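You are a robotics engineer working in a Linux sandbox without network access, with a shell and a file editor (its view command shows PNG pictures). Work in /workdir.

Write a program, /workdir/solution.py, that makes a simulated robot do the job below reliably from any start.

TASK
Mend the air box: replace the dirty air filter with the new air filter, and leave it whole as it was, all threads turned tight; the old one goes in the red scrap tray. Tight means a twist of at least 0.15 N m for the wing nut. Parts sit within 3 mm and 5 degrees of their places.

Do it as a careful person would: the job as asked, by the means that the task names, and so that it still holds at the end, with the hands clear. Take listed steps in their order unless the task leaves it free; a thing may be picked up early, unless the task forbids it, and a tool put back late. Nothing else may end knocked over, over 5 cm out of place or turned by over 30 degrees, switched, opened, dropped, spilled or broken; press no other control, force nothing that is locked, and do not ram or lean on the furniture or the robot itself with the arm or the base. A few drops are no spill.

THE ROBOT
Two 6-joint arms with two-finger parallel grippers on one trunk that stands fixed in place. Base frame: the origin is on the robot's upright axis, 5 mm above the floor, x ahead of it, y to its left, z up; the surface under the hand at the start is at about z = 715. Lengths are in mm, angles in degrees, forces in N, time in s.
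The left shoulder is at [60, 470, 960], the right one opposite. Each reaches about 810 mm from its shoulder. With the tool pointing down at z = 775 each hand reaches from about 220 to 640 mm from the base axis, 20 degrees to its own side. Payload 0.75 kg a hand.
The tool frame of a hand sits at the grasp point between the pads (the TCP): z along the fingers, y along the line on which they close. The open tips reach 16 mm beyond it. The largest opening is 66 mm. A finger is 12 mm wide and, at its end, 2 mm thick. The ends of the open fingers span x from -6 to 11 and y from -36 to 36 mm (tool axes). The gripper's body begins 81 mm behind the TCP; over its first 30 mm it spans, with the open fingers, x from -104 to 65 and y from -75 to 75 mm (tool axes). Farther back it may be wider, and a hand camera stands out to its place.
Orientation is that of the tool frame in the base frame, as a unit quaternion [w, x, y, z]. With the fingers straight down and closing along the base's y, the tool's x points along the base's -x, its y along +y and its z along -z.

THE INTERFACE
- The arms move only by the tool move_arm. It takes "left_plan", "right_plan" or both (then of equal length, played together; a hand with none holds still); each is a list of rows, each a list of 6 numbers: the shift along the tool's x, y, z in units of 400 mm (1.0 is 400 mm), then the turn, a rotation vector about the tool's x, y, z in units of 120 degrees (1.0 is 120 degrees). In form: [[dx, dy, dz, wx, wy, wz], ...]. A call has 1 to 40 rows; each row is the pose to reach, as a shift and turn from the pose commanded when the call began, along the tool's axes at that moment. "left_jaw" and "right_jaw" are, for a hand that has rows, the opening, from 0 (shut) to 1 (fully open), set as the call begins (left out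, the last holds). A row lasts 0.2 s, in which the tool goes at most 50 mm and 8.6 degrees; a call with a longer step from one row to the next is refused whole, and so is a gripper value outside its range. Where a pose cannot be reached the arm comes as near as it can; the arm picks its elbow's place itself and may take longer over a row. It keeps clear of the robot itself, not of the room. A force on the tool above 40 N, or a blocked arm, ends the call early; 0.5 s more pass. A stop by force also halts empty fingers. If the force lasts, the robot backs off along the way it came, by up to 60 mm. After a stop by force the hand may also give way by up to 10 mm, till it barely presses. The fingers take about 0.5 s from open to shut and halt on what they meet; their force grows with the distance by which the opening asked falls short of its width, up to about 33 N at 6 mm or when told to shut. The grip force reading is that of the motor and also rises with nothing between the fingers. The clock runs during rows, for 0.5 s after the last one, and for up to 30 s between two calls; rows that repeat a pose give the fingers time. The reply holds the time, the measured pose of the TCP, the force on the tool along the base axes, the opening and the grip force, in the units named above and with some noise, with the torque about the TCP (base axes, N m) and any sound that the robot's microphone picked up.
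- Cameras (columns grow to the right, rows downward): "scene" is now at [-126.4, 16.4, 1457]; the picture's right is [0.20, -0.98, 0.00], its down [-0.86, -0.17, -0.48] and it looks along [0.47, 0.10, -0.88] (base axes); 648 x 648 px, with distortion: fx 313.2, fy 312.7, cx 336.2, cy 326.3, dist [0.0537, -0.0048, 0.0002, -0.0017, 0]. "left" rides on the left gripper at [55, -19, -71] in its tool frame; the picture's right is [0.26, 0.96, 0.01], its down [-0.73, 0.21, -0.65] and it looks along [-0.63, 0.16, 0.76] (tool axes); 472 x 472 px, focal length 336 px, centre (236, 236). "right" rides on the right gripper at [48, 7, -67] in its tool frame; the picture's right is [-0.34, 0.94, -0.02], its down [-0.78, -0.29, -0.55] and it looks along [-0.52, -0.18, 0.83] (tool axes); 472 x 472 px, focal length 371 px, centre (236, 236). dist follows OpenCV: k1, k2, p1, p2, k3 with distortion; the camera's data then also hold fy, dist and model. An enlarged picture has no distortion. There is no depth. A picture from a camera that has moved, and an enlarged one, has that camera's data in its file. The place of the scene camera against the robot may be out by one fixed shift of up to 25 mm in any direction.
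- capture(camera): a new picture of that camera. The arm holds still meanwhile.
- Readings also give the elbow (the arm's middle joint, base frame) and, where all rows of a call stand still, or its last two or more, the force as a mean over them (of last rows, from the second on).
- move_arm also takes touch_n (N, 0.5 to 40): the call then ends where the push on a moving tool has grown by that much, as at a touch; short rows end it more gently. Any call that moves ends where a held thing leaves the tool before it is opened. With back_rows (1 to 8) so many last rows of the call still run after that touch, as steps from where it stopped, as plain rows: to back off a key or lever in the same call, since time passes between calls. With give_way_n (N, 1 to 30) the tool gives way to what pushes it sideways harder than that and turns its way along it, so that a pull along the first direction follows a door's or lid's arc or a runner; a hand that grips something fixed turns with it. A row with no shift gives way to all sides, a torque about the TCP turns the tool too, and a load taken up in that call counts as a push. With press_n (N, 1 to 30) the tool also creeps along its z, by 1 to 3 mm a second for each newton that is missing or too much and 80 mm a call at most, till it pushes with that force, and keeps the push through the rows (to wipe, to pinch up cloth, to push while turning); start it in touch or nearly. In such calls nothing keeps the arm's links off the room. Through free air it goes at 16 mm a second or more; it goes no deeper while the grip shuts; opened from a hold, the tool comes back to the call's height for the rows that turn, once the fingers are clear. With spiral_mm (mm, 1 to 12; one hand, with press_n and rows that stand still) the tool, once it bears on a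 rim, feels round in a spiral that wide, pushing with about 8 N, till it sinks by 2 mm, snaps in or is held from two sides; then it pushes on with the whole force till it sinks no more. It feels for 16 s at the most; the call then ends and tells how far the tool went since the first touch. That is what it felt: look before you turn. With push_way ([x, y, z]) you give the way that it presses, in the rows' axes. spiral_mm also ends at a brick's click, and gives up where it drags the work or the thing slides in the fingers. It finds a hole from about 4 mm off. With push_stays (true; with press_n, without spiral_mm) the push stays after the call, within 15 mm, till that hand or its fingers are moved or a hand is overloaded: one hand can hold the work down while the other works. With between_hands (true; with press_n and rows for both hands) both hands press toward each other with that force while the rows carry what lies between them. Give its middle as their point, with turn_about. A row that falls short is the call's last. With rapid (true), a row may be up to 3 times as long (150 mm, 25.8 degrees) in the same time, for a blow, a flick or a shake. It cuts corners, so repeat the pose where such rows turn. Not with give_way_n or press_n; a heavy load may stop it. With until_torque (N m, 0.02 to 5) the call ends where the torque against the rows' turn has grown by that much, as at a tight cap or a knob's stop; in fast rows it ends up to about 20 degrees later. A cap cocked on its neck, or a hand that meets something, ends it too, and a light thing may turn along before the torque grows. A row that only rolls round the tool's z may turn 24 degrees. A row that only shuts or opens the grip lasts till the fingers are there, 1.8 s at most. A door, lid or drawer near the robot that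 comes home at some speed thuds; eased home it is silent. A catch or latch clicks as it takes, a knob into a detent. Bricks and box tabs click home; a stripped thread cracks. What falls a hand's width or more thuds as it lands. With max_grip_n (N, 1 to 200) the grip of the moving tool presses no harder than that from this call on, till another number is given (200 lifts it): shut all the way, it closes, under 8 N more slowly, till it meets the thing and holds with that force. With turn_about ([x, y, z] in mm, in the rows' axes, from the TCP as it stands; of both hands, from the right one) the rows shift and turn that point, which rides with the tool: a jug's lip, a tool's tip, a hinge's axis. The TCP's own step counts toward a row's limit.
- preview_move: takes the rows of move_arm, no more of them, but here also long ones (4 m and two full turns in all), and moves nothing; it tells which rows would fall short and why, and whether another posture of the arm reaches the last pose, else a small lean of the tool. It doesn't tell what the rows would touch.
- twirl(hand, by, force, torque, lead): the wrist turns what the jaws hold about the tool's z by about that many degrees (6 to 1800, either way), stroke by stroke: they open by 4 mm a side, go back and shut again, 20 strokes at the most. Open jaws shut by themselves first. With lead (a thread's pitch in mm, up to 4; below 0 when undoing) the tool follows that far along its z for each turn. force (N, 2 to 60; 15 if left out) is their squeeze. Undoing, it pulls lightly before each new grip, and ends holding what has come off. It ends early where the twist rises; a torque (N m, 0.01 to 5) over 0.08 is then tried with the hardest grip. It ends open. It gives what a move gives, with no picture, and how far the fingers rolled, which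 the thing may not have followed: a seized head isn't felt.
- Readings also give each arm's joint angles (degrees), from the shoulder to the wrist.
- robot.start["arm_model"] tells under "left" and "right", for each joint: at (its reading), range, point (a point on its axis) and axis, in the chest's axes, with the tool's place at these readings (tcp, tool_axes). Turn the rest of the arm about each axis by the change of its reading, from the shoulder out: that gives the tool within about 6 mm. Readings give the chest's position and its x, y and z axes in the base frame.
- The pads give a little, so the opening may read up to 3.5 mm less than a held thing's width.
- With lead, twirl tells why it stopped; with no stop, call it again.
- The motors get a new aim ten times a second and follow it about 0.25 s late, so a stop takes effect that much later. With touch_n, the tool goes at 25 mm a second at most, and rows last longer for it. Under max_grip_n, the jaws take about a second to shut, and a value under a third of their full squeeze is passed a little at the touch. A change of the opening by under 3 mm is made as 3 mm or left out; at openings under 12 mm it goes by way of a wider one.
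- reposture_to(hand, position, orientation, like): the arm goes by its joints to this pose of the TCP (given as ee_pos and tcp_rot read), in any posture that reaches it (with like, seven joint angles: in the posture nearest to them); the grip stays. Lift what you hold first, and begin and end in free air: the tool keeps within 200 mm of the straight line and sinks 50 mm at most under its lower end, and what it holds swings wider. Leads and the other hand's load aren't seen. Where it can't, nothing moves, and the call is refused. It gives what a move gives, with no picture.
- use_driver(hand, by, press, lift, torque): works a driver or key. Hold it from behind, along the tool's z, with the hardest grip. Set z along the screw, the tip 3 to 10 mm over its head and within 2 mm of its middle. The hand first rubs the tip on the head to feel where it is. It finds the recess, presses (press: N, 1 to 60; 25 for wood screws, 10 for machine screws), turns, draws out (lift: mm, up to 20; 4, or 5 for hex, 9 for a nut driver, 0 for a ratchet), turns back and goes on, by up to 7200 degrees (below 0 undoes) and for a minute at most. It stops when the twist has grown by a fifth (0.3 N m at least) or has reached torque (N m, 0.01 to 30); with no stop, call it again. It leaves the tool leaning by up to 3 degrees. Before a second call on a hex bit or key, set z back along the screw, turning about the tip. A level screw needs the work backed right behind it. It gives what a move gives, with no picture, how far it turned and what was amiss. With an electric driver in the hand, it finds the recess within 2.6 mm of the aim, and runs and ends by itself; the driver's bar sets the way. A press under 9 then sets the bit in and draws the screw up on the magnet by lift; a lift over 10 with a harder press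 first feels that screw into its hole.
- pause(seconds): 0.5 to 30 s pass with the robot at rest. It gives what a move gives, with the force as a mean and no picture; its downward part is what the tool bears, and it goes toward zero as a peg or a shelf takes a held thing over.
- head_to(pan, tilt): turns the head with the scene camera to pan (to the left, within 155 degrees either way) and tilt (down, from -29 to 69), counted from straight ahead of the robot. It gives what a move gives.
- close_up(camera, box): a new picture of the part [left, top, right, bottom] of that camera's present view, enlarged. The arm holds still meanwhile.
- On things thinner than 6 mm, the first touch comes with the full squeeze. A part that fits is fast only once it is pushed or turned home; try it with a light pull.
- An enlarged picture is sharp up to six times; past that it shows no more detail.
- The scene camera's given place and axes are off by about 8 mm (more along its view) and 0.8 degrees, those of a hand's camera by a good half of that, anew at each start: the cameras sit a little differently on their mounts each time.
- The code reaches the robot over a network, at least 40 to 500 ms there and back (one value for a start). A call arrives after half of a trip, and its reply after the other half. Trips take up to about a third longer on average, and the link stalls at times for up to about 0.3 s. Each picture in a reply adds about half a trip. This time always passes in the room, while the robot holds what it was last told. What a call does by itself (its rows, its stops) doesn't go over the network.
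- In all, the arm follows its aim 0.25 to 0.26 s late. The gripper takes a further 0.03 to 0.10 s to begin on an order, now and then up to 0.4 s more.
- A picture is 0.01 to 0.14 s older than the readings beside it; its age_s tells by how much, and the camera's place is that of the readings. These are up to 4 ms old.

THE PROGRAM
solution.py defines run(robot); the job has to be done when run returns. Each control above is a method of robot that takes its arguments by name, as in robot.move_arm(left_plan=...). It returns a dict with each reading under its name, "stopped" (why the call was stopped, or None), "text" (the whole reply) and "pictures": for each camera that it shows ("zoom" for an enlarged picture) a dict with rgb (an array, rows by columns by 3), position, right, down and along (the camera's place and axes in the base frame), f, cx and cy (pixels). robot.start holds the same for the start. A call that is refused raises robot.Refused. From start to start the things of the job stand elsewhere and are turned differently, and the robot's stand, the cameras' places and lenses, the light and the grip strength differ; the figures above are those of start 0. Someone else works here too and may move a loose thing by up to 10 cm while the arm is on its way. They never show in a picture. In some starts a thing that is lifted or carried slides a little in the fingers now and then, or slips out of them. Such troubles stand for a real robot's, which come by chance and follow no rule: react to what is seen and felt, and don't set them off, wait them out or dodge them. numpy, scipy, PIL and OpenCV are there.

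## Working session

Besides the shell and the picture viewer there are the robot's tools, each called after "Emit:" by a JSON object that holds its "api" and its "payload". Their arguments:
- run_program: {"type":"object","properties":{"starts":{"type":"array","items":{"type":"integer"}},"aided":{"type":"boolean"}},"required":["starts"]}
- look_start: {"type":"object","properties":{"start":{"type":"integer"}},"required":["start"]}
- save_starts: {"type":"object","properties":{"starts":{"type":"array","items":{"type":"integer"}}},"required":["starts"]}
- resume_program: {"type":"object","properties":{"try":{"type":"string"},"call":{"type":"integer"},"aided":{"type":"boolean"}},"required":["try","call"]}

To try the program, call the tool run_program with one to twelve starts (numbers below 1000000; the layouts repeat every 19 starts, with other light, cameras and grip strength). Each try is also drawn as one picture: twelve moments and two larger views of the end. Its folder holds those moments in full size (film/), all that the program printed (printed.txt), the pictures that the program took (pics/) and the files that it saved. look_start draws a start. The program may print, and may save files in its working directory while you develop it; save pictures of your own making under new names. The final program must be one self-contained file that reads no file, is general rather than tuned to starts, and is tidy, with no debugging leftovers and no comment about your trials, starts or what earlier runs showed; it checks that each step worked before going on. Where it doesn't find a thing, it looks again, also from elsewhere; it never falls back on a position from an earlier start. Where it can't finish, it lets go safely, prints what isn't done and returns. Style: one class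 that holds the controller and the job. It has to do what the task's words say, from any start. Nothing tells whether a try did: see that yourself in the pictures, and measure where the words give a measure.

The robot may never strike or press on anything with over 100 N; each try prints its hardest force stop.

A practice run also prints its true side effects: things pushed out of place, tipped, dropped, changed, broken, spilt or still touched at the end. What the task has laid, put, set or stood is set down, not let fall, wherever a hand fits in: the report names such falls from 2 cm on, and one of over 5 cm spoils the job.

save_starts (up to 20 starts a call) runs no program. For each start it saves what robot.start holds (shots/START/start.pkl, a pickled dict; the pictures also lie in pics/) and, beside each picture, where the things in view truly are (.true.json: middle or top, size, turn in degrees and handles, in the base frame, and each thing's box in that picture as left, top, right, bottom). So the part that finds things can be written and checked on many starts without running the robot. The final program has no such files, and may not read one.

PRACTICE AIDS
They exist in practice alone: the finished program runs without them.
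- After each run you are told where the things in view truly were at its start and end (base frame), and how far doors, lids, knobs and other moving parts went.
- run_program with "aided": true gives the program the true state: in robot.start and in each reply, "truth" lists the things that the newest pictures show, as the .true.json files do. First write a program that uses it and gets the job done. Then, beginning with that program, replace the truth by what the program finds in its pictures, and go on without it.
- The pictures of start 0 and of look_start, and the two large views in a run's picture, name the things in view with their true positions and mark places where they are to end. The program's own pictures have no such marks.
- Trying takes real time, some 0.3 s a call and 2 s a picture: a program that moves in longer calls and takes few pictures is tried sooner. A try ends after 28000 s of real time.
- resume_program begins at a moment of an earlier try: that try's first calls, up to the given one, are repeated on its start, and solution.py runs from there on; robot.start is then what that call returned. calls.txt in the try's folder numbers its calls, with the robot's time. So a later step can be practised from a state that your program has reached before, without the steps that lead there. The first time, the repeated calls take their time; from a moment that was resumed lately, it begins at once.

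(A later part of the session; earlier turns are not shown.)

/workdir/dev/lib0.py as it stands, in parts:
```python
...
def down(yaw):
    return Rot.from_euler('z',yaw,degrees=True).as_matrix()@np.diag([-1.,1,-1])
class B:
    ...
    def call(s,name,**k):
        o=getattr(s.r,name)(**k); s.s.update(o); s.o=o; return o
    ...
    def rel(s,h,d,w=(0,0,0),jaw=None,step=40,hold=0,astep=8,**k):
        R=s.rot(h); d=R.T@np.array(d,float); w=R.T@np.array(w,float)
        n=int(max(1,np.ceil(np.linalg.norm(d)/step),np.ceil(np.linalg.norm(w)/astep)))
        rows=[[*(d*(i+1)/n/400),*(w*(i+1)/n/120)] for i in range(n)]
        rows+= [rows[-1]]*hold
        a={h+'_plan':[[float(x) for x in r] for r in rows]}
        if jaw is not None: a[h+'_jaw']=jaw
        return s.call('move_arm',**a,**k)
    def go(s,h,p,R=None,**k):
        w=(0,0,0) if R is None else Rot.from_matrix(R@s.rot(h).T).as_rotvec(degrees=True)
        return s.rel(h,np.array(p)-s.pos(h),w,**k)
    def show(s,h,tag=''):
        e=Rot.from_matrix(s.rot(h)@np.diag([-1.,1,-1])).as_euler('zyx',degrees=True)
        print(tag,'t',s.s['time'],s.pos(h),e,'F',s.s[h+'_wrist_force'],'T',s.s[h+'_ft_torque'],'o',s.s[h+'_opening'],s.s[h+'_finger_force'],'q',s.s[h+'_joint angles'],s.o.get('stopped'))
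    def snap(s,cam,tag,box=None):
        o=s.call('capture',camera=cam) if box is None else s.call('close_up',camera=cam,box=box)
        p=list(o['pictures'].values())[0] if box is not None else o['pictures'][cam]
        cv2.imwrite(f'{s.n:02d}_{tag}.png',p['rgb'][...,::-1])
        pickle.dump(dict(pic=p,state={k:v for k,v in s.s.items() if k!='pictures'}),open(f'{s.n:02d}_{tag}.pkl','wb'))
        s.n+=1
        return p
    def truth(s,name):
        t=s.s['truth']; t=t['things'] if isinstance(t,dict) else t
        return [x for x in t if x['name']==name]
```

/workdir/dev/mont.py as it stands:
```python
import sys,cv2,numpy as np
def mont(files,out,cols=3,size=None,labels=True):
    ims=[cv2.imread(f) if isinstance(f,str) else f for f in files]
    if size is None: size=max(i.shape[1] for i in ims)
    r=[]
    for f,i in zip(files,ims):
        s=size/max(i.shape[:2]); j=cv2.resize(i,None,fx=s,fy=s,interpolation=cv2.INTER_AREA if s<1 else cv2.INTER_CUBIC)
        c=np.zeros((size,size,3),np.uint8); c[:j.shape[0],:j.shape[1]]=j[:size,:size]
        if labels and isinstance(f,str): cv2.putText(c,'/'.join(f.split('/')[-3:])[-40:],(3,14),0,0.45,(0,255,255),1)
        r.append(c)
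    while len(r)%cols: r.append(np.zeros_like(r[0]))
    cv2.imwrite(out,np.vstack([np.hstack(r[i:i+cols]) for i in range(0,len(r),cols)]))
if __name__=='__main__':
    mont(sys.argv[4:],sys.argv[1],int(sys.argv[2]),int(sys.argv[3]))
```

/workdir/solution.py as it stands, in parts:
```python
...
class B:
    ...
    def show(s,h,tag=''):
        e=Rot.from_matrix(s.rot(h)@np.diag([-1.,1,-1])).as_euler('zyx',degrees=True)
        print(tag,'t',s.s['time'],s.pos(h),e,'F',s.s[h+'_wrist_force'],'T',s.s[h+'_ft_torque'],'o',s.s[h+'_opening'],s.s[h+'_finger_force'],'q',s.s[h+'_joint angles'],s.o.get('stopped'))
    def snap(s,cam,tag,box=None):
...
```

View /workdir/dev/m1.png

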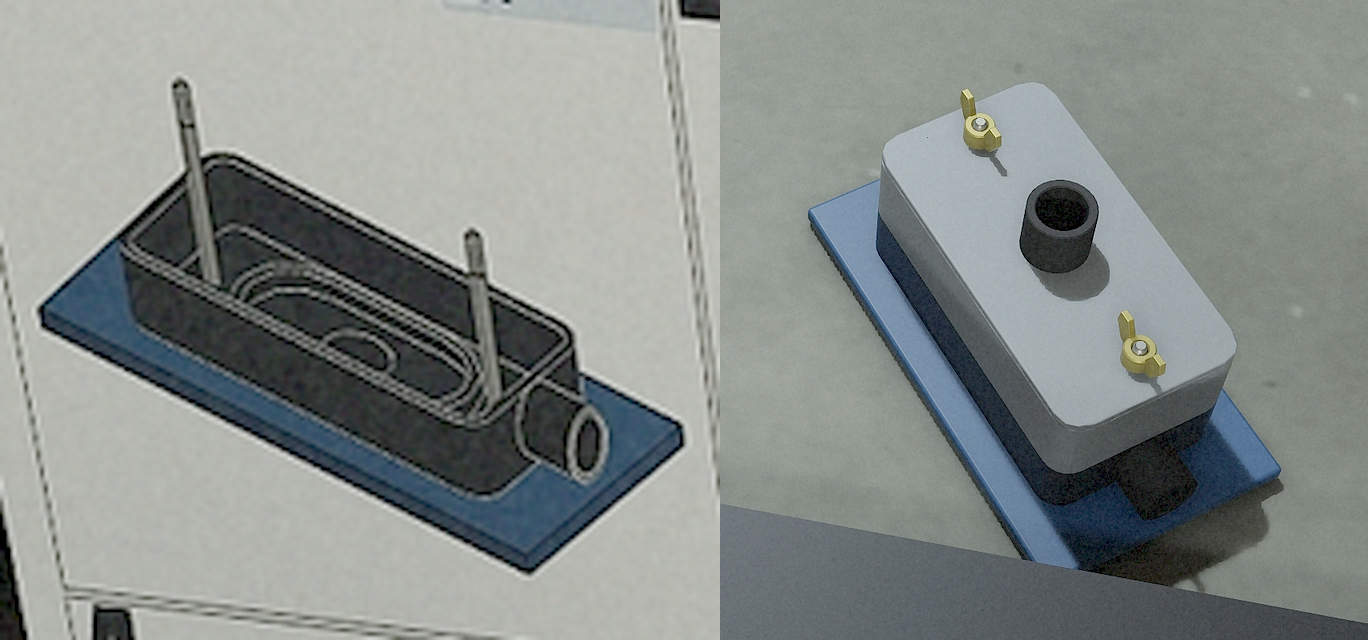

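```bash
cd /workdir && cat dev/lib0.py > solution.py; cat >> solution.py <<'E'
def run(robot):
    b=B(robot)
    t=b.truth('black air box')[0]; c=np.array(t['centre']); c[2]=t['foot_top_z'][0]; yaw=t['yaw']+180
    if yaw>45: yaw-=180
    b.go('right',[300,-350,1050],down(0))
    h='left'
    def to(p,y,**k):
        b.go(h,p,down(y),**k); b.go(h,p,down(y)); b.show(h)
    to(c+[0,0,240],yaw); b.snap(h,'a')
    to(c+[0,0,180],yaw); b.snap(h,'a')
    to(c+[0,0,140],yaw); b.snap(h,'a')
    for a in (-60,-60,-60,60,60,60):
        b.call('move_arm',left_plan=[[0,0,0,0,0,-a*(i+1)/3/120] for i in range(3)]); b.show(h); b.snap(h,'roll')
    for d in ([10,0,0],[-10,0,0],[0,10,0],[0,-10,0],[0,0,10],[0,0,-10]):
        b.rel(h,d); b.show(h); b.snap(h,'mv')
    for j in (0.6,0.3,0.1):
        b.rel(h,[0,0,0],jaw=j); b.show(h); b.snap(h,'jaw')
    b.rel(h,[0,0,0],jaw=1)
    to(c+[0,0,104],yaw); b.snap(h,'pre')
    b.rel(h,[0,0,0],jaw=0); b.show(h); b.snap(h,'grip')
    for i in range(4):
        b.rel(h,[-4,6,0],step=3); b.show(h,'pull')
    b.snap(h,'pulled'); print(b.truth('black air box'))
    b.rel(h,[16,-24,0],step=5); b.show(h,'back')
    b.rel(h,[0,0,0],jaw=1)
    b.rel(h,[0,0,80])
E
```

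```text
(no output)
```

Emit:
{"api": "run_program", "payload": {"starts": [0,3,8], "aided": true}}

```text
start 0: the program ran to its end; ended at 40 s after 54 calls; force stops 0; side effects: none; picture: runs/004_start0/film.png
truly, at the start (base frame, mm): black air box middle [345.0, -10.0, 760.0], turned -141.0 degrees; new air filter middle [418.0, -227.0, 743.0], turned -90.0 degrees; grey air box cover middle [345.0, -10.0, 788.0], turned -141.0 degrees; wing nut middle [395.0, 31.0, 803.0], turned -141.0 degrees; wing nut middle [295.0, -50.0, 803.0], turned -141.0 degrees; scrap top [348.0, 317.0, 719.0], turned -90.0 degrees; red scrap tray middle [348.0, 317.0, 732.0], turned -90.0 degrees; valve spring middle [544.0, -195.0, 734.0], turned -125.0 degrees; small rag middle [750.0, -111.0, 893.0], its own corners [[689.0, -80.0, 885.0], [710.0, -154.0, 872.0], [810.0, -141.0, 904.0], [792.0, -62.0, 896.0]], 79% lying open; T-handle scraper middle [823.0, 211.0, 909.0], turned -171.0 degrees
truly, at the end (base frame, mm): black air box middle [341.0, -4.0, 760.0], turned -146.0 degrees; new air filter middle [418.0, -227.0, 743.0], turned -90.0 degrees; grey air box cover middle [341.0, -4.0, 788.0], turned -146.0 degrees; wing nut middle [394.0, 31.0, 803.0], turned -146.0 degrees; wing nut middle [289.0, -40.0, 803.0], turned -146.0 degrees; scrap top [348.0, 317.0, 719.0], turned -90.0 degrees; valve spring middle [544.0, -195.0, 734.0], turned -125.0 degrees; red scrap tray middle [348.0, 317.0, 732.0], turned -90.0 degrees; yellow cloth middle [309.0, -535.0, 732.0], its own corners [[251.0, -475.0, 716.0], [290.0, -565.0, 716.0], [400.0, -616.0, 716.0], [420.0, -505.0, 725.0]], 24% lying open; small rag middle [750.0, -111.0,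 893.0], its own corners [[689.0, -80.0, 885.0], [710.0, -154.0, 872.0], [810.0, -141.0, 904.0], [792.0, -62.0, 896.0]], 79% lying open; narrow oily rag middle [769.0, -11.0, 896.0], its own corners [[693.0, -22.0, 882.0], [764.0, -88.0, 890.0], [839.0, -4.0, 916.0], [766.0, 62.0, 910.0]], 76% lying open
0.3] T [-0.3, -0.07, 0.05] o 66.0 0.0 q [58.2, 49.0, 0.0, 53.3, 0.2, 77.9, 97.1] None
 t 18.5 [347.3  -4.8 843.5] [38.79  0.55  0.53] F [8.3, -11.2, 2.4] T [0.24, 0.19, -0.02] o 66.0 0.0 q [58.8, 48.9, 0.0, 54.4, 0.2, 77.3, 97.5] None
 t 19.4 [342.4   6.1 828.2] [38.88  1.23  1.75] F [12.5, -20.9, -2.4] T [0.22, 0.2, 0.03] o 66.0 0.0 q [58.6, 48.3, 0.0, 58.6, 0.2, 75.3, 97.4] None
 t 20.4 [345.3  -2.1 841.5] [38.79  0.55  0.53] F [-7.8, 15.8, -2.3] T [-0.26, -0.11, -0.02] o 66.0 0.1 q [58.8, 48.3, 0.0, 55.9, 0.2, 76.5, 97.5] None
 t 21.4 [346.3  -3.6 850. ] [38.9   0.59  0.64] F [-8.3, 14.5, -2.5] T [-0.27, -0.08, 0.0] o 66.0 0.1 q [58.8, 48.4, 0.0, 54.1, 0.2, 78.4, 97.5] None
 t 22.4 [348.1  -6.8 850.6] [38.9   0.18 -0.18] F [-0.3, 0.5, 3.8] T [0.23, 0.22, 0.0] o 66.0 0.1 q [58.8, 48.3, 0.0, 54.1, 0.2, 77.6, 97.5] None
 t 23.5 [347.4  -5.8 847.5] [38.9   0.48  0.32] F [-12.1, 20.0, -1.5] T [-0.29, -0.22, 0.0] o 40.0 0.0 q [58.8, 48.7, 0.0, 54.0, 0.3, 77.7, 97.5] None
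 t 24.7 [347.6  -5.6 847.5] [38.9   0.33  0.25] F [-7.8, 12.8, 1.1] T [-0.03, 0.06, 0.01] o 20.0 0.1 q [58.8, 48.7, 0.0, 54.0, 0.2, 77.7, 97.5] None
 t 25.9 [347.6  -5.6 847.5] [38.79  0.22  0.29] F [-5.2, 9.2, 1.1] T [0.01, 0.15, -0.02] o 6.0 0.1 q [58.8, 48.7, 0.0, 54.0, 0.2, 77.7, 97.5] None
 t 29.1 [345.1  -9.5 818.1] [39.15 -0.04 -0.11] F [-0.6, 1.6, 2.6] T [0.04, -0.04, 0.07] o 65.8 0.1 q [59.3, 50.8, 0.0, 55.8, 0.0, 73.3, 98.3] None
 t 30.5 [344.6  -9.2 817.7] [39.15 -0.18  0.18] F [-7.3, 13.8, 6.3] T [-0.3, -0.25, 0.05] o 27.8 33.1 q [59.4, 50.8, 0.0, 55.8, -0.2, 73.4, 98.5] None
pull t 31.9 [344.4  -8.9 817.1] [39.15 -0.63 -0.75] F [17.2, -25.5, 6.4] T [0.42, 0.24, 0.07] o 27.9 32.6 q [59.3, 49.9, 0.0, 57.7, -0.1, 71.5, 98.5] None
pull t 33.1 [341.3  -5.3 818.2] [38.89 -0.86 -1.4 ] F [18.1, -30.0, 5.2] T [0.23, 0.13, -0.01] o 27.9 33.0 q [59.4, 48.1, 0.0, 61.0, 0.0, 69.2, 98.2] None
pull t 34.3 [336.    2.2 816.8] [38.68 -0.56 -0.9 ] F [16.8, -25.9, 6.5] T [0.42, 0.25, 0.01] o 27.7 33.0 q [59.5, 46.6, 0.0, 64.2, 0.0, 68.1, 98.1] None
pull t 35.5 [333.1   6.1 816.9] [39.14 -0.97 -1.36] F [17.9, -28.4, 3.4] T [0.24, 0.17, 0.03] o 27.6 33.4 q [59.6, 45.2, 0.0, 66.9, -0.1, 66.3, 98.7] None
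[{'name': 'black air box', 'centre': [334.0, 5.0, 761.0], 'size': [220.0, 120.0, 91.0], 'yaw': -142.0, 'tilt': 0, 'foot_top_z': [715.0, 806.0]}]
back t 37.5 [340.   -6.1 816.1] [38.68  0.34  0.97] F [-16.5, 29.9, 7.1] T [-0.29, -0.17, -0.03] o 26.4 33.2 q [59.6, 50.5, 0.0, 56.7, -0.2, 73.8, 98.3] None

start 3: the program ran to its end; ended at 52 s after 54 calls; force stops 0; side effects: none; picture: runs/004_start3/film.png
truly, at the start (base frame, mm): black air box middle [385.0, 147.0, 760.0], turned -157.0 degrees; new air filter middle [422.0, -179.0, 743.0], turned -84.0 degrees; grey air box cover middle [385.0, 147.0, 788.0], turned -157.0 degrees; wing nut middle [444.0, 172.0, 803.0], turned -157.0 degrees; wing nut middle [326.0, 123.0, 803.0], turned -157.0 degrees; scrap top [309.0, 381.0, 719.0], turned -64.0 degrees; valve spring middle [499.0, -22.0, 734.0], turned -113.0 degrees; red scrap tray middle [309.0, 381.0, 732.0], turned -64.0 degrees; air box leaflet middle [506.0, 527.0, 848.0], turned -86.0 degrees; T-handle scraper middle [738.0, 370.0, 909.0], turned 167.0 degrees; cream-handled pick middle [736.0, 343.0, 908.0], turned -15.0 degrees; small rag middle [726.0, 40.0, 892.0], its own corners [[663.0, 66.0, 885.0], [689.0, -6.0, 872.0], [788.0, 14.0, 904.0], [764.0, 91.0, 896.0]], 79% lying open; narrow oily rag middle [738.0, 140.0, 896.0], its own corners [[663.0, 125.0, 882.0], [738.0, 63.0, 890.0], [807.0, 152.0, 916.0], [730.0, 213.0, 910.0]], 76% lying open; cylinder head middle [778.0, 499.0, 954.0], turned -100.0 degrees
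truly, at the end (base frame, mm): black air box middle [380.0, 153.0, 760.0], turned -165.0 degrees; new air filter middle [422.0, -179.0, 743.0], turned -84.0 degrees; grey air box cover middle [380.0, 153.0, 788.0], turned -165.0 degrees; wing nut middle [442.0, 170.0, 803.0], turned -165.0 degrees; wing nut middle [318.0, 136.0, 803.0], turned -165.0 degrees; scrap top [309.0, 381.0, 719.0], turned -64.0 degrees; valve spring middle [499.0, -22.0, 734.0], turned -113.0 degrees; red scrap tray middle [309.0, 381.0, 732.0], turned -64.0 degrees; yellow cloth middle [315.0, -414.0, 732.0], its own corners [[253.0, -357.0, 716.0], [298.0, -444.0, 716.0], [411.0, -488.0, 716.0], [424.0, -376.0, 724.0]], 24% lying open; split pin middle [624.0, 346.0, 715.0], turned -117.0 degrees; narrow oily rag middle [738.0, 140.0, 896.0], its own corners [[663.0, 125.0, 882.0], [738.0, 63.0, 890.0], [807.0, 152.0, 916.0], [730.0, 213.0, 910.0]], 76% lying open; small rag middle [726.0, 40.0, 892.0], its own corners [[663.0, 66.0, 885.0], [689.0, -6.0, 872.0], [788.0, 14.0, 904.0], [764.0, 91.0, 896.0]], 79% lying open; T-handle scraper middle [738.0, 370.0, 909.0], turned 167.0 degrees; cream-handled pick middle [736.0, 343.0, 908.0], turned -15.0 degrees; air box leaflet middle [506.0, 527.0, 848.0], turned -86.0 degrees; blue tray middle [543.0, -435.0, 729.0], turned -86.0 degrees
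0.2] T [-0.18, -0.3, -0.01] o 65.9 0.1 q [44.0, 29.4, 0.0, 89.2, -0.2, 61.8, 67.3] None
 t 24.7 [385.9 150.5 844.1] [23.18  0.66  0.92] F [5.6, -5.6, 0.3] T [0.18, 0.09, -0.03] o 65.9 0.1 q [44.5, 29.4, 0.0, 90.1, -0.2, 61.5, 67.7] None
 t 26.2 [381.6 159.8 836.3] [23.18  1.54  1.79] F [9.5, -10.2, -3.7] T [0.29, 0.22, 0.03] o 65.9 0.0 q [44.0, 29.3, 0.0, 92.1, -0.2, 60.9, 67.3] None
 t 27.6 [383.3 153.  841.8] [23.17  0.93  1.1 ] F [-6.0, 5.8, -3.0] T [-0.2, -0.29, -0.03] o 65.9 0.1 q [44.5, 29.3, 0.0, 91.0, -0.2, 61.2, 67.7] None
 t 29.0 [382.2 153.8 844.4] [23.18  1.54  1.79] F [-1.9, 3.2, -5.5] T [-0.24, -0.28, -0.05] o 65.9 0.0 q [44.5, 29.3, 0.0, 90.4, -0.2, 62.6, 67.7] None
 t 30.4 [384.  151.9 844.4] [23.17  0.95  1.21] F [2.3, -1.2, 0.6] T [0.28, 0.2, -0.08] o 65.9 0.1 q [44.5, 29.3, 0.0, 90.4, -0.2, 61.9, 67.7] None
 t 32.0 [384.3 151.6 844.4] [23.17  0.81  1.12] F [2.3, -1.6, 0.1] T [0.17, 0.3, -0.03] o 39.9 0.0 q [44.5, 29.3, 0.0, 90.4, -0.2, 61.8, 67.7] None
 t 33.7 [384.5 151.4 844.4] [23.17  0.81  1.12] F [3.0, -2.8, -0.2] T [0.21, 0.3, -0.01] o 19.9 0.1 q [44.5, 29.3, 0.0, 90.4, -0.2, 61.7, 67.7] None
 t 35.3 [384.5 150.7 844.6] [23.18  0.68  1.03] F [5.2, -3.5, 0.0] T [0.18, 0.34, 0.04] o 6.1 0.1 q [44.6, 29.3, 0.0, 90.4, -0.2, 61.5, 67.9] None
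 t 39.2 [384.9 146.4 818. ] [23.07 -0.32 -0.4 ] F [-0.1, 1.2, 2.2] T [-0.05, -0.05, 0.01] o 65.9 0.1 q [44.9, 31.5, 0.0, 92.3, 0.1, 55.7, 67.8] None
 t 41.3 [383.9 147.3 816.9] [22.84  0.07 -0.25] F [-4.7, 6.7, 6.4] T [-0.13, -0.3, 0.07] o 28.8 25.7 q [44.8, 31.6, 0.0, 92.3, 0.2, 56.0, 67.5] None
pull t 43.1 [383.6 147.4 816.7] [22.96 -0.27 -0.76] F [14.6, -13.0, 7.0] T [0.55, 0.36, 0.15] o 28.8 26.1 q [44.8, 31.3, 0.0, 93.0, 0.4, 55.1, 67.4] None
pull t 44.5 [381.2 149.6 817.7] [22.83 -0.86 -1.35] F [19.4, -19.1, 2.9] T [0.24, 0.29, 0.1] o 28.8 25.6 q [44.8, 30.2, 0.0, 94.8, 0.5, 53.4, 67.2] None
pull t 45.9 [373.4 155.6 816.8] [22.14 -0.35 -1.22] F [16.0, -19.8, 2.5] T [0.37, 0.27, 0.02] o 28.3 25.2 q [44.9, 29.1, 0.0, 97.1, 0.7, 52.7, 66.5] None
pull t 47.3 [370.3 159.  816.8] [22.01 -0.62 -1.4 ] F [16.3, -22.4, 2.3] T [0.28, 0.29, -0.04] o 28.1 23.8 q [44.8, 28.2, 0.0, 98.7, 0.8, 51.8, 66.3] None
[{'name': 'black air box', 'centre': [373.0, 159.0, 761.0], 'size': [220.0, 120.0, 91.0], 'yaw': -163.0, 'tilt': 0, 'foot_top_z': [715.0, 807.0]}]
back t 49.7 [377.8 151.8 815.9] [22.37  1.05  0.61] F [-16.9, 19.0, 10.8] T [-0.18, -0.25, 0.06] o 27.7 23.1 q [44.8, 31.2, 0.0, 93.4, 0.5, 56.5, 67.0] None

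start 8: the program ran to its end; ended at 54 s after 54 calls; force stops 0; side effects: none; picture: runs/004_start8/film.png
truly, at the start (base frame, mm): black air box middle [294.0, 41.0, 763.0], turned -90.0 degrees; new air filter middle [468.0, -157.0, 745.0], turned 173.0 degrees; grey air box cover middle [294.0, 41.0, 790.0], turned -90.0 degrees; wing nut middle [294.0, 105.0, 806.0], turned -90.0 degrees; wing nut middle [294.0, -23.0, 806.0], turned -90.0 degrees; scrap top [288.0, 320.0, 721.0], turned -80.0 degrees; air box leaflet middle [482.0, 445.0, 850.0], turned -81.0 degrees; T-handle scraper middle [739.0, 263.0, 911.0], turned 179.0 degrees; cylinder head middle [752.0, 398.0, 957.0], turned -88.0 degrees; cream-handled pick middle [743.0, 237.0, 910.0], turned -4.0 degrees; red scrap tray middle [288.0, 320.0, 735.0], turned -80.0 degrees; valve spring middle [594.0, -179.0, 736.0], turned -98.0 degrees; low wooden stool middle [786.0, 358.0, 812.0], turned -88.0 degrees; small rag middle [726.0, -47.0, 895.0], its own corners [[662.0, -24.0, 888.0], [693.0, -95.0, 874.0], [790.0, -69.0, 907.0], [761.0, 7.0, 898.0]], 79% lying open; narrow oily rag middle [732.0, 54.0, 898.0], its own corners [[658.0, 34.0, 884.0], [737.0, -23.0, 893.0], [801.0, 71.0, 918.0], [719.0, 127.0, 913.0]], 76% lying open; petrol bottle middle [868.0, 429.0, 1007.0], turned -88.0 degrees
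truly, at the end (base frame, mm): black air box middle [299.0, 34.0, 763.0], turned -90.0 degrees; new air filter middle [468.0, -157.0, 745.0], turned 173.0 degrees; grey air box cover middle [299.0, 34.0, 790.0], turned -90.0 degrees; wing nut middle [299.0, 98.0, 806.0], turned -90.0 degrees; wing nut middle [299.0, -30.0, 806.0], turned -90.0 degrees; scrap top [288.0, 320.0, 721.0], turned -80.0 degrees; red scrap tray middle [288.0, 320.0, 735.0], turned -80.0 degrees; yellow cloth middle [345.0, -525.0, 734.0], its own corners [[279.0, -473.0, 718.0], [330.0, -557.0, 718.0], [446.0, -594.0, 718.0], [451.0, -481.0, 727.0]], 24% lying open; valve spring middle [594.0, -179.0, 736.0], turned -98.0 degrees; narrow oily rag middle [732.0, 54.0, 898.0], its own corners [[658.0, 34.0, 884.0], [737.0, -23.0, 893.0], [801.0, 71.0, 918.0], [719.0, 127.0, 913.0]], 76% lying open; air box leaflet middle [482.0, 445.0, 850.0], turned -81.0 degrees; T-handle scraper middle [739.0, 263.0, 911.0], turned 179.0 degrees; small rag middle [726.0, -47.0, 895.0], its own corners [[662.0, -24.0, 888.0], [693.0, -95.0, 874.0], [790.0, -69.0, 907.0], [761.0, 7.0, 898.0]], 79% lying open
 [5.2, -6.8, 1.4] T [0.27, 0.1, -0.05] o 65.9 0.0 q [61.5, 34.2, 0.0, 80.7, -0.2, 65.5, 4.4] None
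 t 26.6 [289.1  52.  835.6] [-57.14   0.76   1.72] F [8.7, -16.2, -4.1] T [0.26, 0.04, -0.01] o 65.9 0.1 q [61.4, 34.2, 0.0, 83.5, -0.2, 64.2, 4.3] None
 t 28.1 [290.2  45.7 843.1] [-57.13   0.42   1.14] F [-4.8, 9.2, -2.5] T [-0.25, -0.04, 0.0] o 65.9 0.1 q [61.6, 34.1, 0.0, 82.0, -0.2, 65.1, 4.5] None
 t 29.6 [289.9  45.5 847.5] [-57.14   0.76   1.72] F [-2.7, 6.7, -4.7] T [-0.27, -0.04, 0.01] o 65.9 0.1 q [61.6, 34.1, 0.0, 81.1, -0.2, 66.6, 4.6] None
 t 31.0 [291.5  42.2 847.4] [-57.13   0.17   0.88] F [-0.3, -1.1, 1.5] T [0.16, 0.2, 0.03] o 65.9 0.0 q [61.6, 34.1, 0.0, 81.1, -0.2, 65.6, 4.6] None
 t 32.6 [291.6  41.9 847.4] [-57.13   0.07   0.82] F [-3.7, 7.8, -0.4] T [-0.19, -0.17, -0.03] o 40.0 0.2 q [61.7, 34.1, 0.0, 81.1, -0.3, 65.5, 4.6] None
 t 34.3 [291.3  41.8 847.4] [-57.13   0.18   0.62] F [-0.1, -2.0, 1.8] T [0.27, 0.06, 0.0] o 20.0 0.1 q [61.7, 34.1, 0.0, 81.1, -0.1, 65.5, 4.6] None
 t 36.0 [291.8  42.3 847.4] [-57.13   0.07   0.82] F [-4.2, 7.2, 0.1] T [-0.27, -0.08, 0.01] o 5.9 0.0 q [61.7, 34.1, 0.0, 81.1, -0.4, 65.5, 4.7] None
 t 40.7 [293.1  40.4 821.6] [-89.92  -0.32  -0.16] F [-0.1, -2.3, 4.6] T [0.14, 0.1, 0.09] o 65.9 0.1 q [61.6, 36.3, 0.0, 82.6, -0.2, 60.9, -28.3] None
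 t 42.4 [291.1  41.4 819.9] [-90.49   0.16   0.16] F [-6.3, 5.6, 9.3] T [-0.17, -0.31, -0.09] o 27.0 32.9 q [61.6, 36.5, 0.0, 82.7, 0.0, 61.1, -28.9] None
pull t 44.2 [291.   41.6 820. ] [-90.65  -0.16  -0.65] F [9.2, -19.2, 7.9] T [0.32, 0.26, -0.12] o 26.7 32.9 q [61.6, 35.8, 0.0, 83.8, 0.1, 59.7, -29.1] None
pull t 45.6 [290.7  46.3 818.7] [-90.09  -0.49  -1.13] F [14.0, -25.2, 2.9] T [0.29, 0.32, -0.01] o 25.1 32.9 q [61.4, 34.9, 0.0, 85.8, 0.1, 58.1, -28.8] None
pull t 47.6 [288.7  64.3 813.7] [-89.27   0.25   0.89] F [-0.3, 0.2, 2.0] T [0.0, -0.07, 0.01] o 0.0 24.5 q [60.7, 33.9, 0.0, 88.8, -0.2, 58.3, -28.6] stopped in row 3 (left hand): the held thing left the tool; the commanded pose is now the measured one
pull t 49.0 [286.9  66.8 814. ] [-89.35   0.08   0.4 ] F [8.7, -16.2, 2.3] T [0.2, 0.02, -0.06] o 0.0 24.6 q [60.7, 33.1, 0.0, 90.3, -0.1, 57.0, -28.6] None
[{'name': 'black air box', 'centre': [293.0, 44.0, 763.0], 'size': [220.0, 120.0, 91.0], 'yaw': -89.0, 'tilt': 0, 'foot_top_z': [717.0, 808.0]}]
back t 51.5 [296.7  51.5 818.6] [-89.68   0.73   1.38] F [-14.8, 26.3, 8.1] T [-0.34, -0.16, -0.1] o 0.0 24.5 q [60.5, 36.3, 0.0, 83.4, 0.0, 61.9, -29.2] None
```

```bash
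ls /workdir/runs
```

```text
002_start0
004_start0
004_start3
004_start8
```

```bash
cd /workdir && head -16 runs/004_start0/printed.txt | cut -c1-170; python3 dev/mont.py dev/m1.png 5 380 runs/004_start0/{00,01,02,03,04}*.png runs/004_start3/{02,15,16,17,19}*.png
```

```text
 t 4.4 [345.9 -10.1 955.1] [39.15  0.08  0.22] F [-14.5, 24.0, -6.7] T [-0.28, -0.23, 0.0] o 66.0 0.0 q [59.2, 47.6, 0.0, 35.3, -0.1, 97.3, 98.3] None
 t 6.4 [342.3  -9.5 887. ] [39.15  0.26  0.39] F [6.5, -11.6, 3.4] T [0.3, 0.14, 0.02] o 66.0 0.1 q [59.5, 47.0, 0.0, 49.5, 0.0, 84.0, 98.6] None
 t 8.2 [345.2  -9.6 853.1] [38.9 -0.3 -0.5] F [2.3, -5.7, 4.1] T [0.3, 0.09, -0.01] o 66.0 0.1 q [59.2, 48.0, 0.0, 54.2, 0.0, 77.2, 98.1] None
 t 9.6 [345.1  -6.9 849.3] [-20.28   0.34   0.06] F [-3.2, 4.9, 2.0] T [0.22, 0.23, 0.02] o 66.0 0.0 q [59.0, 48.4, 0.0, 54.3, 0.2, 77.6, 38.6] None
 t 10.9 [345.2  -6.9 849.3] [-80.34   0.25   0.06] F [-3.5, 6.7, 1.7] T [0.2, 0.17, 0.01] o 66.0 0.0 q [59.0, 48.4, 0.0, 54.3, 0.2, 77.6, -21.4] None
 t 12.3 [345.4  -6.8 849.3] [-140.38    0.4     0.1 ] F [-3.8, 4.3, 2.2] T [0.23, 0.22, 0.03] o 66.0 0.2 q [59.0, 48.4, 0.0, 54.3, 0.2, 77.6, -81.4] None
 t 13.7 [345.8  -6.3 848.4] [-81.56   0.35   0.3 ] F [-0.1, 0.2, 2.2] T [0.24, 0.2, -0.04] o 66.0 0.1 q [59.0, 48.6, 0.0, 54.0, 0.1, 77.9, -22.6] None
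 t 15.1 [345.7  -7.1 848.3] [-21.68   0.43   0.2 ] F [-1.8, 1.7, 1.6] T [0.19, 0.03, -0.02] o 66.0 0.0 q [59.0, 48.6, 0.0, 54.0, 0.3, 77.8, 37.2] None
 t 16.5 [345.4  -7.2 846.5] [38.54  0.51  0.07] F [5.5, -8.2, 1.9] T [0.21, 0.11, -0.04] o 66.0 0.0 q [59.0, 48.6, 0.0, 54.4, 0.4, 77.3, 97.3] None
 t 17.5 [353.1  -4.8 848.5] [39.01  0.25  0.03] F [-12.6, 20.0, -0.3] T [-0.3, -0.07, 0.05] o 66.0 0.0 q [58.2, 49.0, 0.0, 53.3, 0.2, 77.9, 97.1] None
 t 18.5 [347.3  -4.8 843.5] [38.79  0.55  0.53] F [8.3, -11.2, 2.4] T [0.24, 0.19, -0.02] o 66.0 0.0 q [58.8, 48.9, 0.0, 54.4, 0.2, 77.3, 97.5] None
 t 19.4 [342.4   6.1 828.2] [38.88  1.23  1.75] F [12.5, -20.9, -2.4] T [0.22, 0.2, 0.03] o 66.0 0.0 q [58.6, 48.3, 0.0, 58.6, 0.2, 75.3, 97.4] None
 t 20.4 [345.3  -2.1 841.5] [38.79  0.55  0.53] F [-7.8, 15.8, -2.3] T [-0.26, -0.11, -0.02] o 66.0 0.1 q [58.8, 48.3, 0.0, 55.9, 0.2, 76.5, 97.5] None
 t 21.4 [346.3  -3.6 850. ] [38.9   0.59  0.64] F [-8.3, 14.5, -2.5] T [-0.27, -0.08, 0.0] o 66.0 0.1 q [58.8, 48.4, 0.0, 54.1, 0.2, 78.4, 97.5] None
 t 22.4 [348.1  -6.8 850.6] [38.9   0.18 -0.18] F [-0.3, 0.5, 3.8] T [0.23, 0.22, 0.0] o 66.0 0.1 q [58.8, 48.3, 0.0, 54.1, 0.2, 77.6, 97.5] None
 t 23.5 [347.4  -5.8 847.5] [38.9   0.48  0.32] F [-12.1, 20.0, -1.5] T [-0.29, -0.22, 0.0] o 40.0 0.0 q [58.8, 48.7, 0.0, 54.0, 0.3, 77.7, 97.5] None
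```

View /workdir/dev/m1.png

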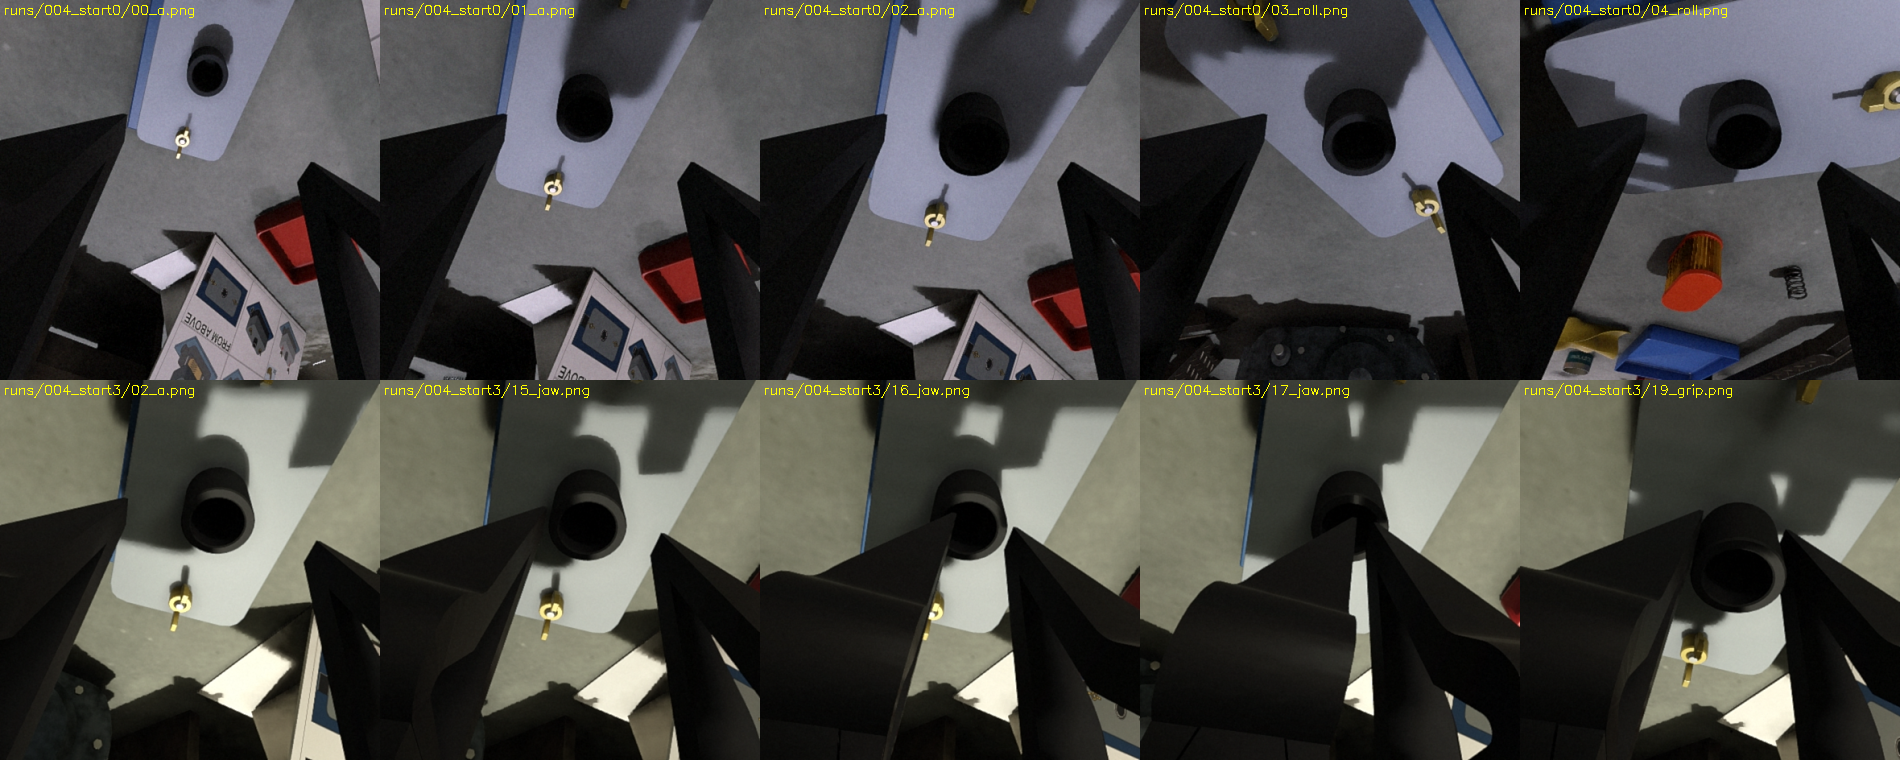

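```bash
cd /workdir && cat > dev/lib1.py <<'E'
import numpy as np, cv2, pickle
from scipy.spatial.transform import Rotation as Rot
np.set_printoptions(precision=2,suppress=True,linewidth=200)
LOG=open('log.txt','w')
def log(*a): print(*a,file=LOG,flush=True)
def down(yaw):
    return Rot.from_euler('z',yaw,degrees=True).as_matrix()@np.diag([-1.,1,-1])
class B:
    def __init__(s,robot):
        s.r=robot; s.s=dict(robot.start); s.n=0; s.o=s.s
        s.cmd={h:(s.pos(h),s.rot(h)) for h in ('left','right')}
    def call(s,name,**k):
        o=getattr(s.r,name)(**k); s.s.update(o); s.o=o
        return o
    def extra(s):
        return [l for l in s.o['text'].split('\n') if not l.startswith(('time','left_','right_','chest','head pan')) and 'joints allow' not in l]
    def pos(s,h): return np.array(s.s[h+'_ee_pos'])
    def rot(s,h):
        q=s.s[h+'_tcp_rot']; return Rot.from_quat(list(q[1:])+[q[0]]).as_matrix()
    def sync(s,h): s.cmd[h]=(s.pos(h),s.rot(h))
    def path(s,h,poses,jaw=None,**k):
        p0,R0=s.cmd[h]
        rows=[[*map(float,R0.T@(p-p0)/400),*map(float,Rot.from_matrix(R0.T@R).as_rotvec(degrees=True)/120)] for p,R in poses]
        a={h+'_plan':rows}
        if jaw is not None: a[h+'_jaw']=jaw
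        o=s.call('move_arm',**a,**k)
        s.cmd[h]=poses[-1]
        if o['stopped']: s.sync(h)
        return o
    def go(s,h,p=None,R=None,step=40,hold=0,astep=8,**k):
        p0,R0=s.cmd[h]; p=p0 if p is None else np.array(p,float); R=R0 if R is None else R
        w=Rot.from_matrix(R@R0.T).as_rotvec()
        n=int(max(1,np.ceil(np.linalg.norm(p-p0)/step),np.ceil(np.degrees(np.linalg.norm(w))/astep)))
        poses=[(p0+(p-p0)*(i+1)/n,Rot.from_rotvec(w*(i+1)/n).as_matrix()@R0) for i in range(n)]
        return s.path(h,poses+[poses[-1]]*hold,**k)
    def rel(s,h,d,**k): return s.go(h,s.cmd[h][0]+d,**k)
    def repost(s,h,p,R):
        q=Rot.from_matrix(R).as_quat()
        o=s.call('reposture_to',hand=h,position=list(map(float,p)),orientation=[float(x) for x in (q[3],*q[:3])]); s.cmd[h]=(np.array(p,float),R); return o
    def show(s,h,tag=''):
        e=Rot.from_matrix(s.rot(h)@s.cmd[h][1].T).as_rotvec(degrees=True)
        log(tag,'t',s.s['time'],s.pos(h),'err',(s.pos(h)-s.cmd[h][0]).round(1),e.round(1),'F',s.s[h+'_wrist_force'],'T',s.s[h+'_ft_torque'][2],'o',s.s[h+'_opening'],s.s[h+'_finger_force'],*s.extra())
    def snap(s,cam,tag,box=None):
        o=s.call('capture',camera=cam) if box is None else s.call('close_up',camera=cam,box=[int(x) for x in box])
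        p=list(o['pictures'].values())[0] if box is not None else o['pictures'][cam]
        cv2.imwrite(f'{s.n:02d}_{tag}.png',p['rgb'][...,::-1])
        pickle.dump(dict(pic=p,cam=cam,state={k:v for k,v in s.s.items() if k!='pictures'}),open(f'{s.n:02d}_{tag}.pkl','wb'))
        s.n+=1
        return p
    def truth(s,name):
        return [x for x in s.s['truth'] if x['name']==name]
E
cat dev/lib1.py > solution.py; cat >> solution.py <<'E'
def run(robot):
    b=B(robot); h='left'
    b.go('right',[300,-350,1050],down(0))
    b.repost(h,[385,147,900],down(0)); b.show(h,'rep')
    for i in range(3): b.call('pause',seconds=1); b.show(h,'pause')
    for i in range(3): b.go(h); b.show(h,'hold1')
    for i in range(2): b.go(h,hold=10); b.show(h,'hold10')
    b.rel(h,[0,0,-30]); b.show(h,'dn30')
    for i in range(2): b.call('pause',seconds=1); b.show(h,'pause')
    for i in range(2): b.go(h,hold=10); b.show(h,'hold10')
    b.rel(h,[0,0,30],step=3); b.show(h,'up30slow')
    b.go(h,hold=10); b.show(h,'hold10')
    b.rel(h,[0,0,-30],step=3); b.show(h,'dn30slow')
    b.go(h,hold=10); b.show(h,'hold10')
    for d in ([2,0,0],[0,0,2],[0,2,0]):
        for i in range(5): b.rel(h,d); b.show(h,str(d))
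E
```

```text
(no output)
```

Emit:
{"api": "run_program", "payload": {"starts": [7]}}

```text
start 7: the program ran to its end; ended at 48 s after 34 calls; force stops 0; side effects: none; picture: runs/005_start7/film.png
truly, at the start (base frame, mm): black air box middle [461.0, 10.0, 761.0], turned -176.0 degrees; new air filter middle [437.0, -312.0, 744.0], turned -14.0 degrees; grey air box cover middle [461.0, 10.0, 789.0], turned -176.0 degrees; wing nut middle [525.0, 15.0, 804.0], turned -176.0 degrees; wing nut middle [398.0, 6.0, 804.0], turned -176.0 degrees; scrap top [671.0, 255.0, 720.0], turned -103.0 degrees; red scrap tray middle [671.0, 255.0, 733.0], turned -103.0 degrees
truly, at the end (base frame, mm): black air box middle [461.0, 10.0, 761.0], turned -176.0 degrees; new air filter middle [437.0, -312.0, 744.0], turned -14.0 degrees; grey air box cover middle [461.0, 10.0, 789.0], turned -176.0 degrees; wing nut middle [525.0, 15.0, 804.0], turned -176.0 degrees; wing nut middle [398.0, 6.0, 804.0], turned -176.0 degrees; scrap top [671.0, 255.0, 720.0], turned -103.0 degrees; red scrap tray middle [671.0, 255.0, 733.0], turned -103.0 degrees; blue tray middle [241.0, -560.0, 730.0], turned -129.0 degrees; valve spring middle [578.0, -306.0, 735.0], turned -143.0 degrees; small rag middle [697.0, -335.0, 894.0], its own corners [[668.0, -273.0, 886.0], [639.0, -344.0, 873.0], [725.0, -396.0, 905.0], [760.0, -323.0, 897.0]], 79% lying open
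```

```bash
cd /workdir; cat $(ls -d runs/* | tail -1)/log.txt | cut -c1-200
```

```text
rep t 3.0 [382.  152.1 895.3] err [-3.   5.1 -4.7] [ 0.9  0.9 -0.1] F [-9.9, 10.0, 0.7] T -0.03 o 65.9 0.0
pause t 4.6 [382.3 151.8 894.3] err [-2.7  4.8 -5.7] [ 0.8  0.9 -0.1] F [-8.8, 9.5, 1.1] T -0.06 o 65.9 0.0
pause t 6.2 [382.4 151.8 894.3] err [-2.6  4.8 -5.7] [ 0.8  0.9 -0.1] F [-9.5, 8.9, 1.1] T -0.05 o 65.9 0.0
pause t 7.7 [382.4 151.8 894.3] err [-2.6  4.8 -5.7] [ 0.8  0.9 -0.1] F [-9.1, 10.0, -0.4] T -0.08 o 65.9 0.0
hold1 t 8.5 [382.4 151.8 894.3] err [-2.6  4.8 -5.7] [ 0.8  0.9 -0.1] F [-8.9, 9.2, 0.0] T -0.08 o 65.9 0.1
hold1 t 9.3 [382.4 151.8 894.3] err [-2.6  4.8 -5.7] [ 0.8  0.9 -0.1] F [-9.5, 9.8, 0.1] T -0.05 o 65.9 0.0
hold1 t 10.1 [382.4 151.7 894.3] err [-2.6  4.7 -5.7] [ 0.8  0.9 -0.1] F [-9.0, 9.3, 0.7] T -0.08 o 65.9 0.2
hold10 t 12.9 [382.4 151.7 894.3] err [-2.6  4.7 -5.7] [ 0.8  0.9 -0.1] F [-9.7, 10.1, 0.4] T -0.05 o 65.9 0.1
hold10 t 15.7 [382.4 151.7 894.3] err [-2.6  4.7 -5.7] [ 0.8  0.9 -0.1] F [-8.4, 10.5, 0.5] T -0.06 o 65.9 0.1
dn30 t 16.5 [384.9 148.5 869.7] err [-0.1  1.5 -0.3] [ 0.2  0.3 -0.1] F [2.7, -2.1, 5.6] T -0.08 o 65.9 0.0
pause t 18.1 [385.  148.  868.4] err [ 0.   1.  -1.6] [ 0.2  0.3 -0.1] F [3.1, -2.2, 5.1] T -0.05 o 65.9 0.0
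pause t 19.6 [385.  148.  868.4] err [ 0.   1.  -1.6] [ 0.2  0.3 -0.1] F [2.4, -1.3, 5.5] T -0.09 o 65.9 0.0
hold10 t 22.4 [385.  148.  868.4] err [ 0.   1.  -1.6] [ 0.2  0.3 -0.1] F [2.7, -1.3, 5.7] T -0.08 o 65.9 0.0
hold10 t 25.2 [385.  148.  868.4] err [ 0.   1.  -1.6] [ 0.2  0.3 -0.1] F [2.6, -1.7, 4.6] T -0.08 o 65.9 0.0
up30slow t 27.8 [381.1 152.6 876.7] err [ -3.9   5.6 -23.3] [2.1 2.1 0. ] F [1.1, -0.1, -7.3] T -0.06 o 65.9 0.1
hold10 t 30.6 [381.1 152.6 876.7] err [ -3.9   5.6 -23.3] [2.1 2.1 0. ] F [0.9, -0.6, -7.0] T -0.05 o 65.9 0.0
dn30slow t 33.2 [385.3 147.9 868.9] err [ 0.3  0.9 -1.1] [ 0.2  0.3 -0.1] F [3.5, -1.4, 5.2] T -0.04 o 65.9 0.0
hold10 t 36.0 [385.3 147.9 868.8] err [ 0.3  0.9 -1.2] [ 0.2  0.3 -0.1] F [2.1, -1.4, 4.0] T -0.05 o 65.9 0.1
[2, 0, 0] t 36.8 [385.  148.4 866.5] err [-2.   1.4 -3.5] [ 0.5  0.5 -0.1] F [-6.4, 6.0, 1.0] T -0.03 o 65.9 0.1
[2, 0, 0] t 37.6 [385.4 149.  864.9] err [-3.6  2.  -5.1] [ 0.5  0.6 -0.1] F [-10.9, 9.8, 0.9] T -0.01 o 65.9 0.0
[2, 0, 0] t 38.4 [387.1 149.2 865. ] err [-3.9  2.2 -5. ] [0.5 0.6 0. ] F [-10.4, 9.5, -0.5] T -0.02 o 65.9 0.1
[2, 0, 0] t 39.1 [389.5 148.7 864. ] err [-3.5  1.7 -6. ] [0.5 0.6 0. ] F [-10.9, 9.4, -0.3] T -0.01 o 65.9 0.1
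[2, 0, 0] t 40.0 [391.9 149.8 864.2] err [-3.1  2.8 -5.8] [0.5 0.6 0. ] F [-10.8, 9.2, -0.7] T 0.04 o 65.9 0.1
[0, 0, 2] t 40.7 [391.5 150.2 864.3] err [-3.5  3.2 -7.7] [0.7 0.8 0. ] F [-8.1, 7.0, -0.5] T -0.03 o 65.9 0.1
[0, 0, 2] t 41.5 [391.1 150.5 864.3] err [-3.9  3.5 -9.7] [0.8 0.9 0. ] F [-10.1, 8.0, -2.0] T 0.01 o 65.9 0.0
[0, 0, 2] t 42.3 [391.4 150.1 866.1] err [-3.6  3.1 -9.9] [0.8 0.9 0. ] F [-9.0, 8.5, -2.3] T 0.0 o 65.9 0.1
[0, 0, 2] t 43.1 [391.1 150.3 866.8] err [ -3.9   3.3 -11.2] [1.  1.1 0. ] F [-7.8, 6.6, -2.5] T -0.02 o 65.9 0.1
[0, 0, 2] t 43.9 [391.2 150.2 867.8] err [ -3.8   3.2 -12.2] [1.  1.1 0. ] F [-7.7, 7.1, -3.3] T -0.03 o 65.9 0.0
[0, 2, 0] t 44.7 [392.  151.  867.8] err [ -3.    2.  -12.2] [1.  1.1 0. ] F [-2.9, 0.6, -2.0] T -0.01 o 65.9 0.0
[0, 2, 0] t 45.5 [392.3 151.7 867.4] err [ -2.7   0.7 -12.6] [1.1 1.3 0. ] F [7.9, -7.7, 0.8] T -0.01 o 65.9 0.1
[0, 2, 0] t 46.3 [392.2 155.1 865.9] err [ -2.8   2.1 -14.1] [1.3 1.5 0. ] F [8.8, -9.8, 0.1] T -0.03 o 65.9 0.1
[0, 2, 0] t 47.1 [391.7 156.3 864. ] err [ -3.3   1.3 -16. ] [1.4 1.6 0. ] F [9.3, -9.6, -0.9] T 0.02 o 65.9 0.1
[0, 2, 0] t 47.9 [392.2 158.7 862.5] err [ -2.8   1.7 -17.5] [1.6 1.7 0. ] F [10.7, -11.2, -0.4] T 0.01 o 65.9 0.0
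```

```bash
cd /workdir && cat >> dev/lib1.py <<'E'
    J=[0,1,3,4,5,6]
    def fk(s,h,q):
        m=s.r.start['arm_model'][h]; R=np.eye(3); t=np.array([0,0,960.]); ax=[];pt=[]
        for j,a in zip(s.J,q):
            u=np.array(m['axis'][j]); u/=np.linalg.norm(u); c=np.array(m['point'][j])
            ax.append(R@u); pt.append(R@c+t)
            M=Rot.from_rotvec(u*np.radians(a-m['at'][j])).as_matrix()
            t=t+R@(c-M@c); R=R@M
        p=R@m['tcp']+t; T=R@Rot.from_matrix(np.array(m['tool_axes']).T).as_matrix()
        Jm=np.array([[*np.cross(u,p-c),*(u*200)] for u,c in zip(ax,pt)]).T*np.pi/180
        return p,T,Jm
    def ik(s,h,p,R,q=None):
        q=np.array(s.s[h+'_joint angles'])[s.J] if q is None else q.copy()
        for i in range(30):
            p1,R1,Jm=s.fk(h,q); e=np.r_[p-p1,200*Rot.from_matrix(R@R1.T).as_rotvec()]
            if np.linalg.norm(e)<1e-3: break
            d=np.linalg.solve(Jm.T@Jm+1e-3*np.eye(6),Jm.T@e); q=q+d*min(1,15/abs(d).max())
        return q
    def qm(s,h): return s.ik(h,s.pos(h),s.rot(h))
    def qc(s,h): return s.ik(h,*s.cmd[h])
    def showq(s,h,tag=''):
        q=s.qm(h); log(tag,'t',s.s['time'],'q',q,'lag',s.qc(h)-q,'F',s.s[h+'_wrist_force'],*s.extra())
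E
cat dev/lib1.py > solution.py; cat >> solution.py <<'E'
def run(robot):
    b=B(robot); h='left'
    b.showq(h,'start'); log(b.s[h+'_joint angles'])
    b.go('right',[300,-350,1050],down(0))
    b.rel(h,[0,0,20],step=3); b.showq(h,'up')
    b.rel(h,[0,0,-40],step=3); b.showq(h,'dn')
    b.repost(h,[385,147,900],down(0)); b.showq(h,'rep'); log(b.s[h+'_joint angles'])
    for sg,n in ((1,4),(-1,7),(1,7)):
        for i in range(n):
            b.go(h,*b.fk(h,b.qc(h)+sg*0.5*np.array([1,1,-1,1,1,1]))[:2]); b.showq(h,sg)
    b.call('pause',seconds=1); b.showq(h,'pause')
    b.go(h,jaw=0.5); b.showq(h,'jaw')
    b.go(h,jaw=0.2); b.showq(h,'jaw')
    b.go(h,jaw=0.6,hold=3); b.showq(h,'jawhold')
    b.rel(h,[0,0,0.02],jaw=0.2,hold=3); b.showq(h,'jawmv')
    for a in (60,-60):
        b.go(h,R=b.cmd[h][1]@Rot.from_euler('z',a,degrees=True).as_matrix(),astep=20); b.showq(h,'roll')
    for a in (60,-60):
        b.go(h,R=b.cmd[h][1]@Rot.from_euler('z',a,degrees=True).as_matrix(),astep=8); b.showq(h,'rollslow')
    b.call('twirl',hand=h,by=360,lead=1); b.showq(h,'twirl')
E
```

```text
(no output)
```

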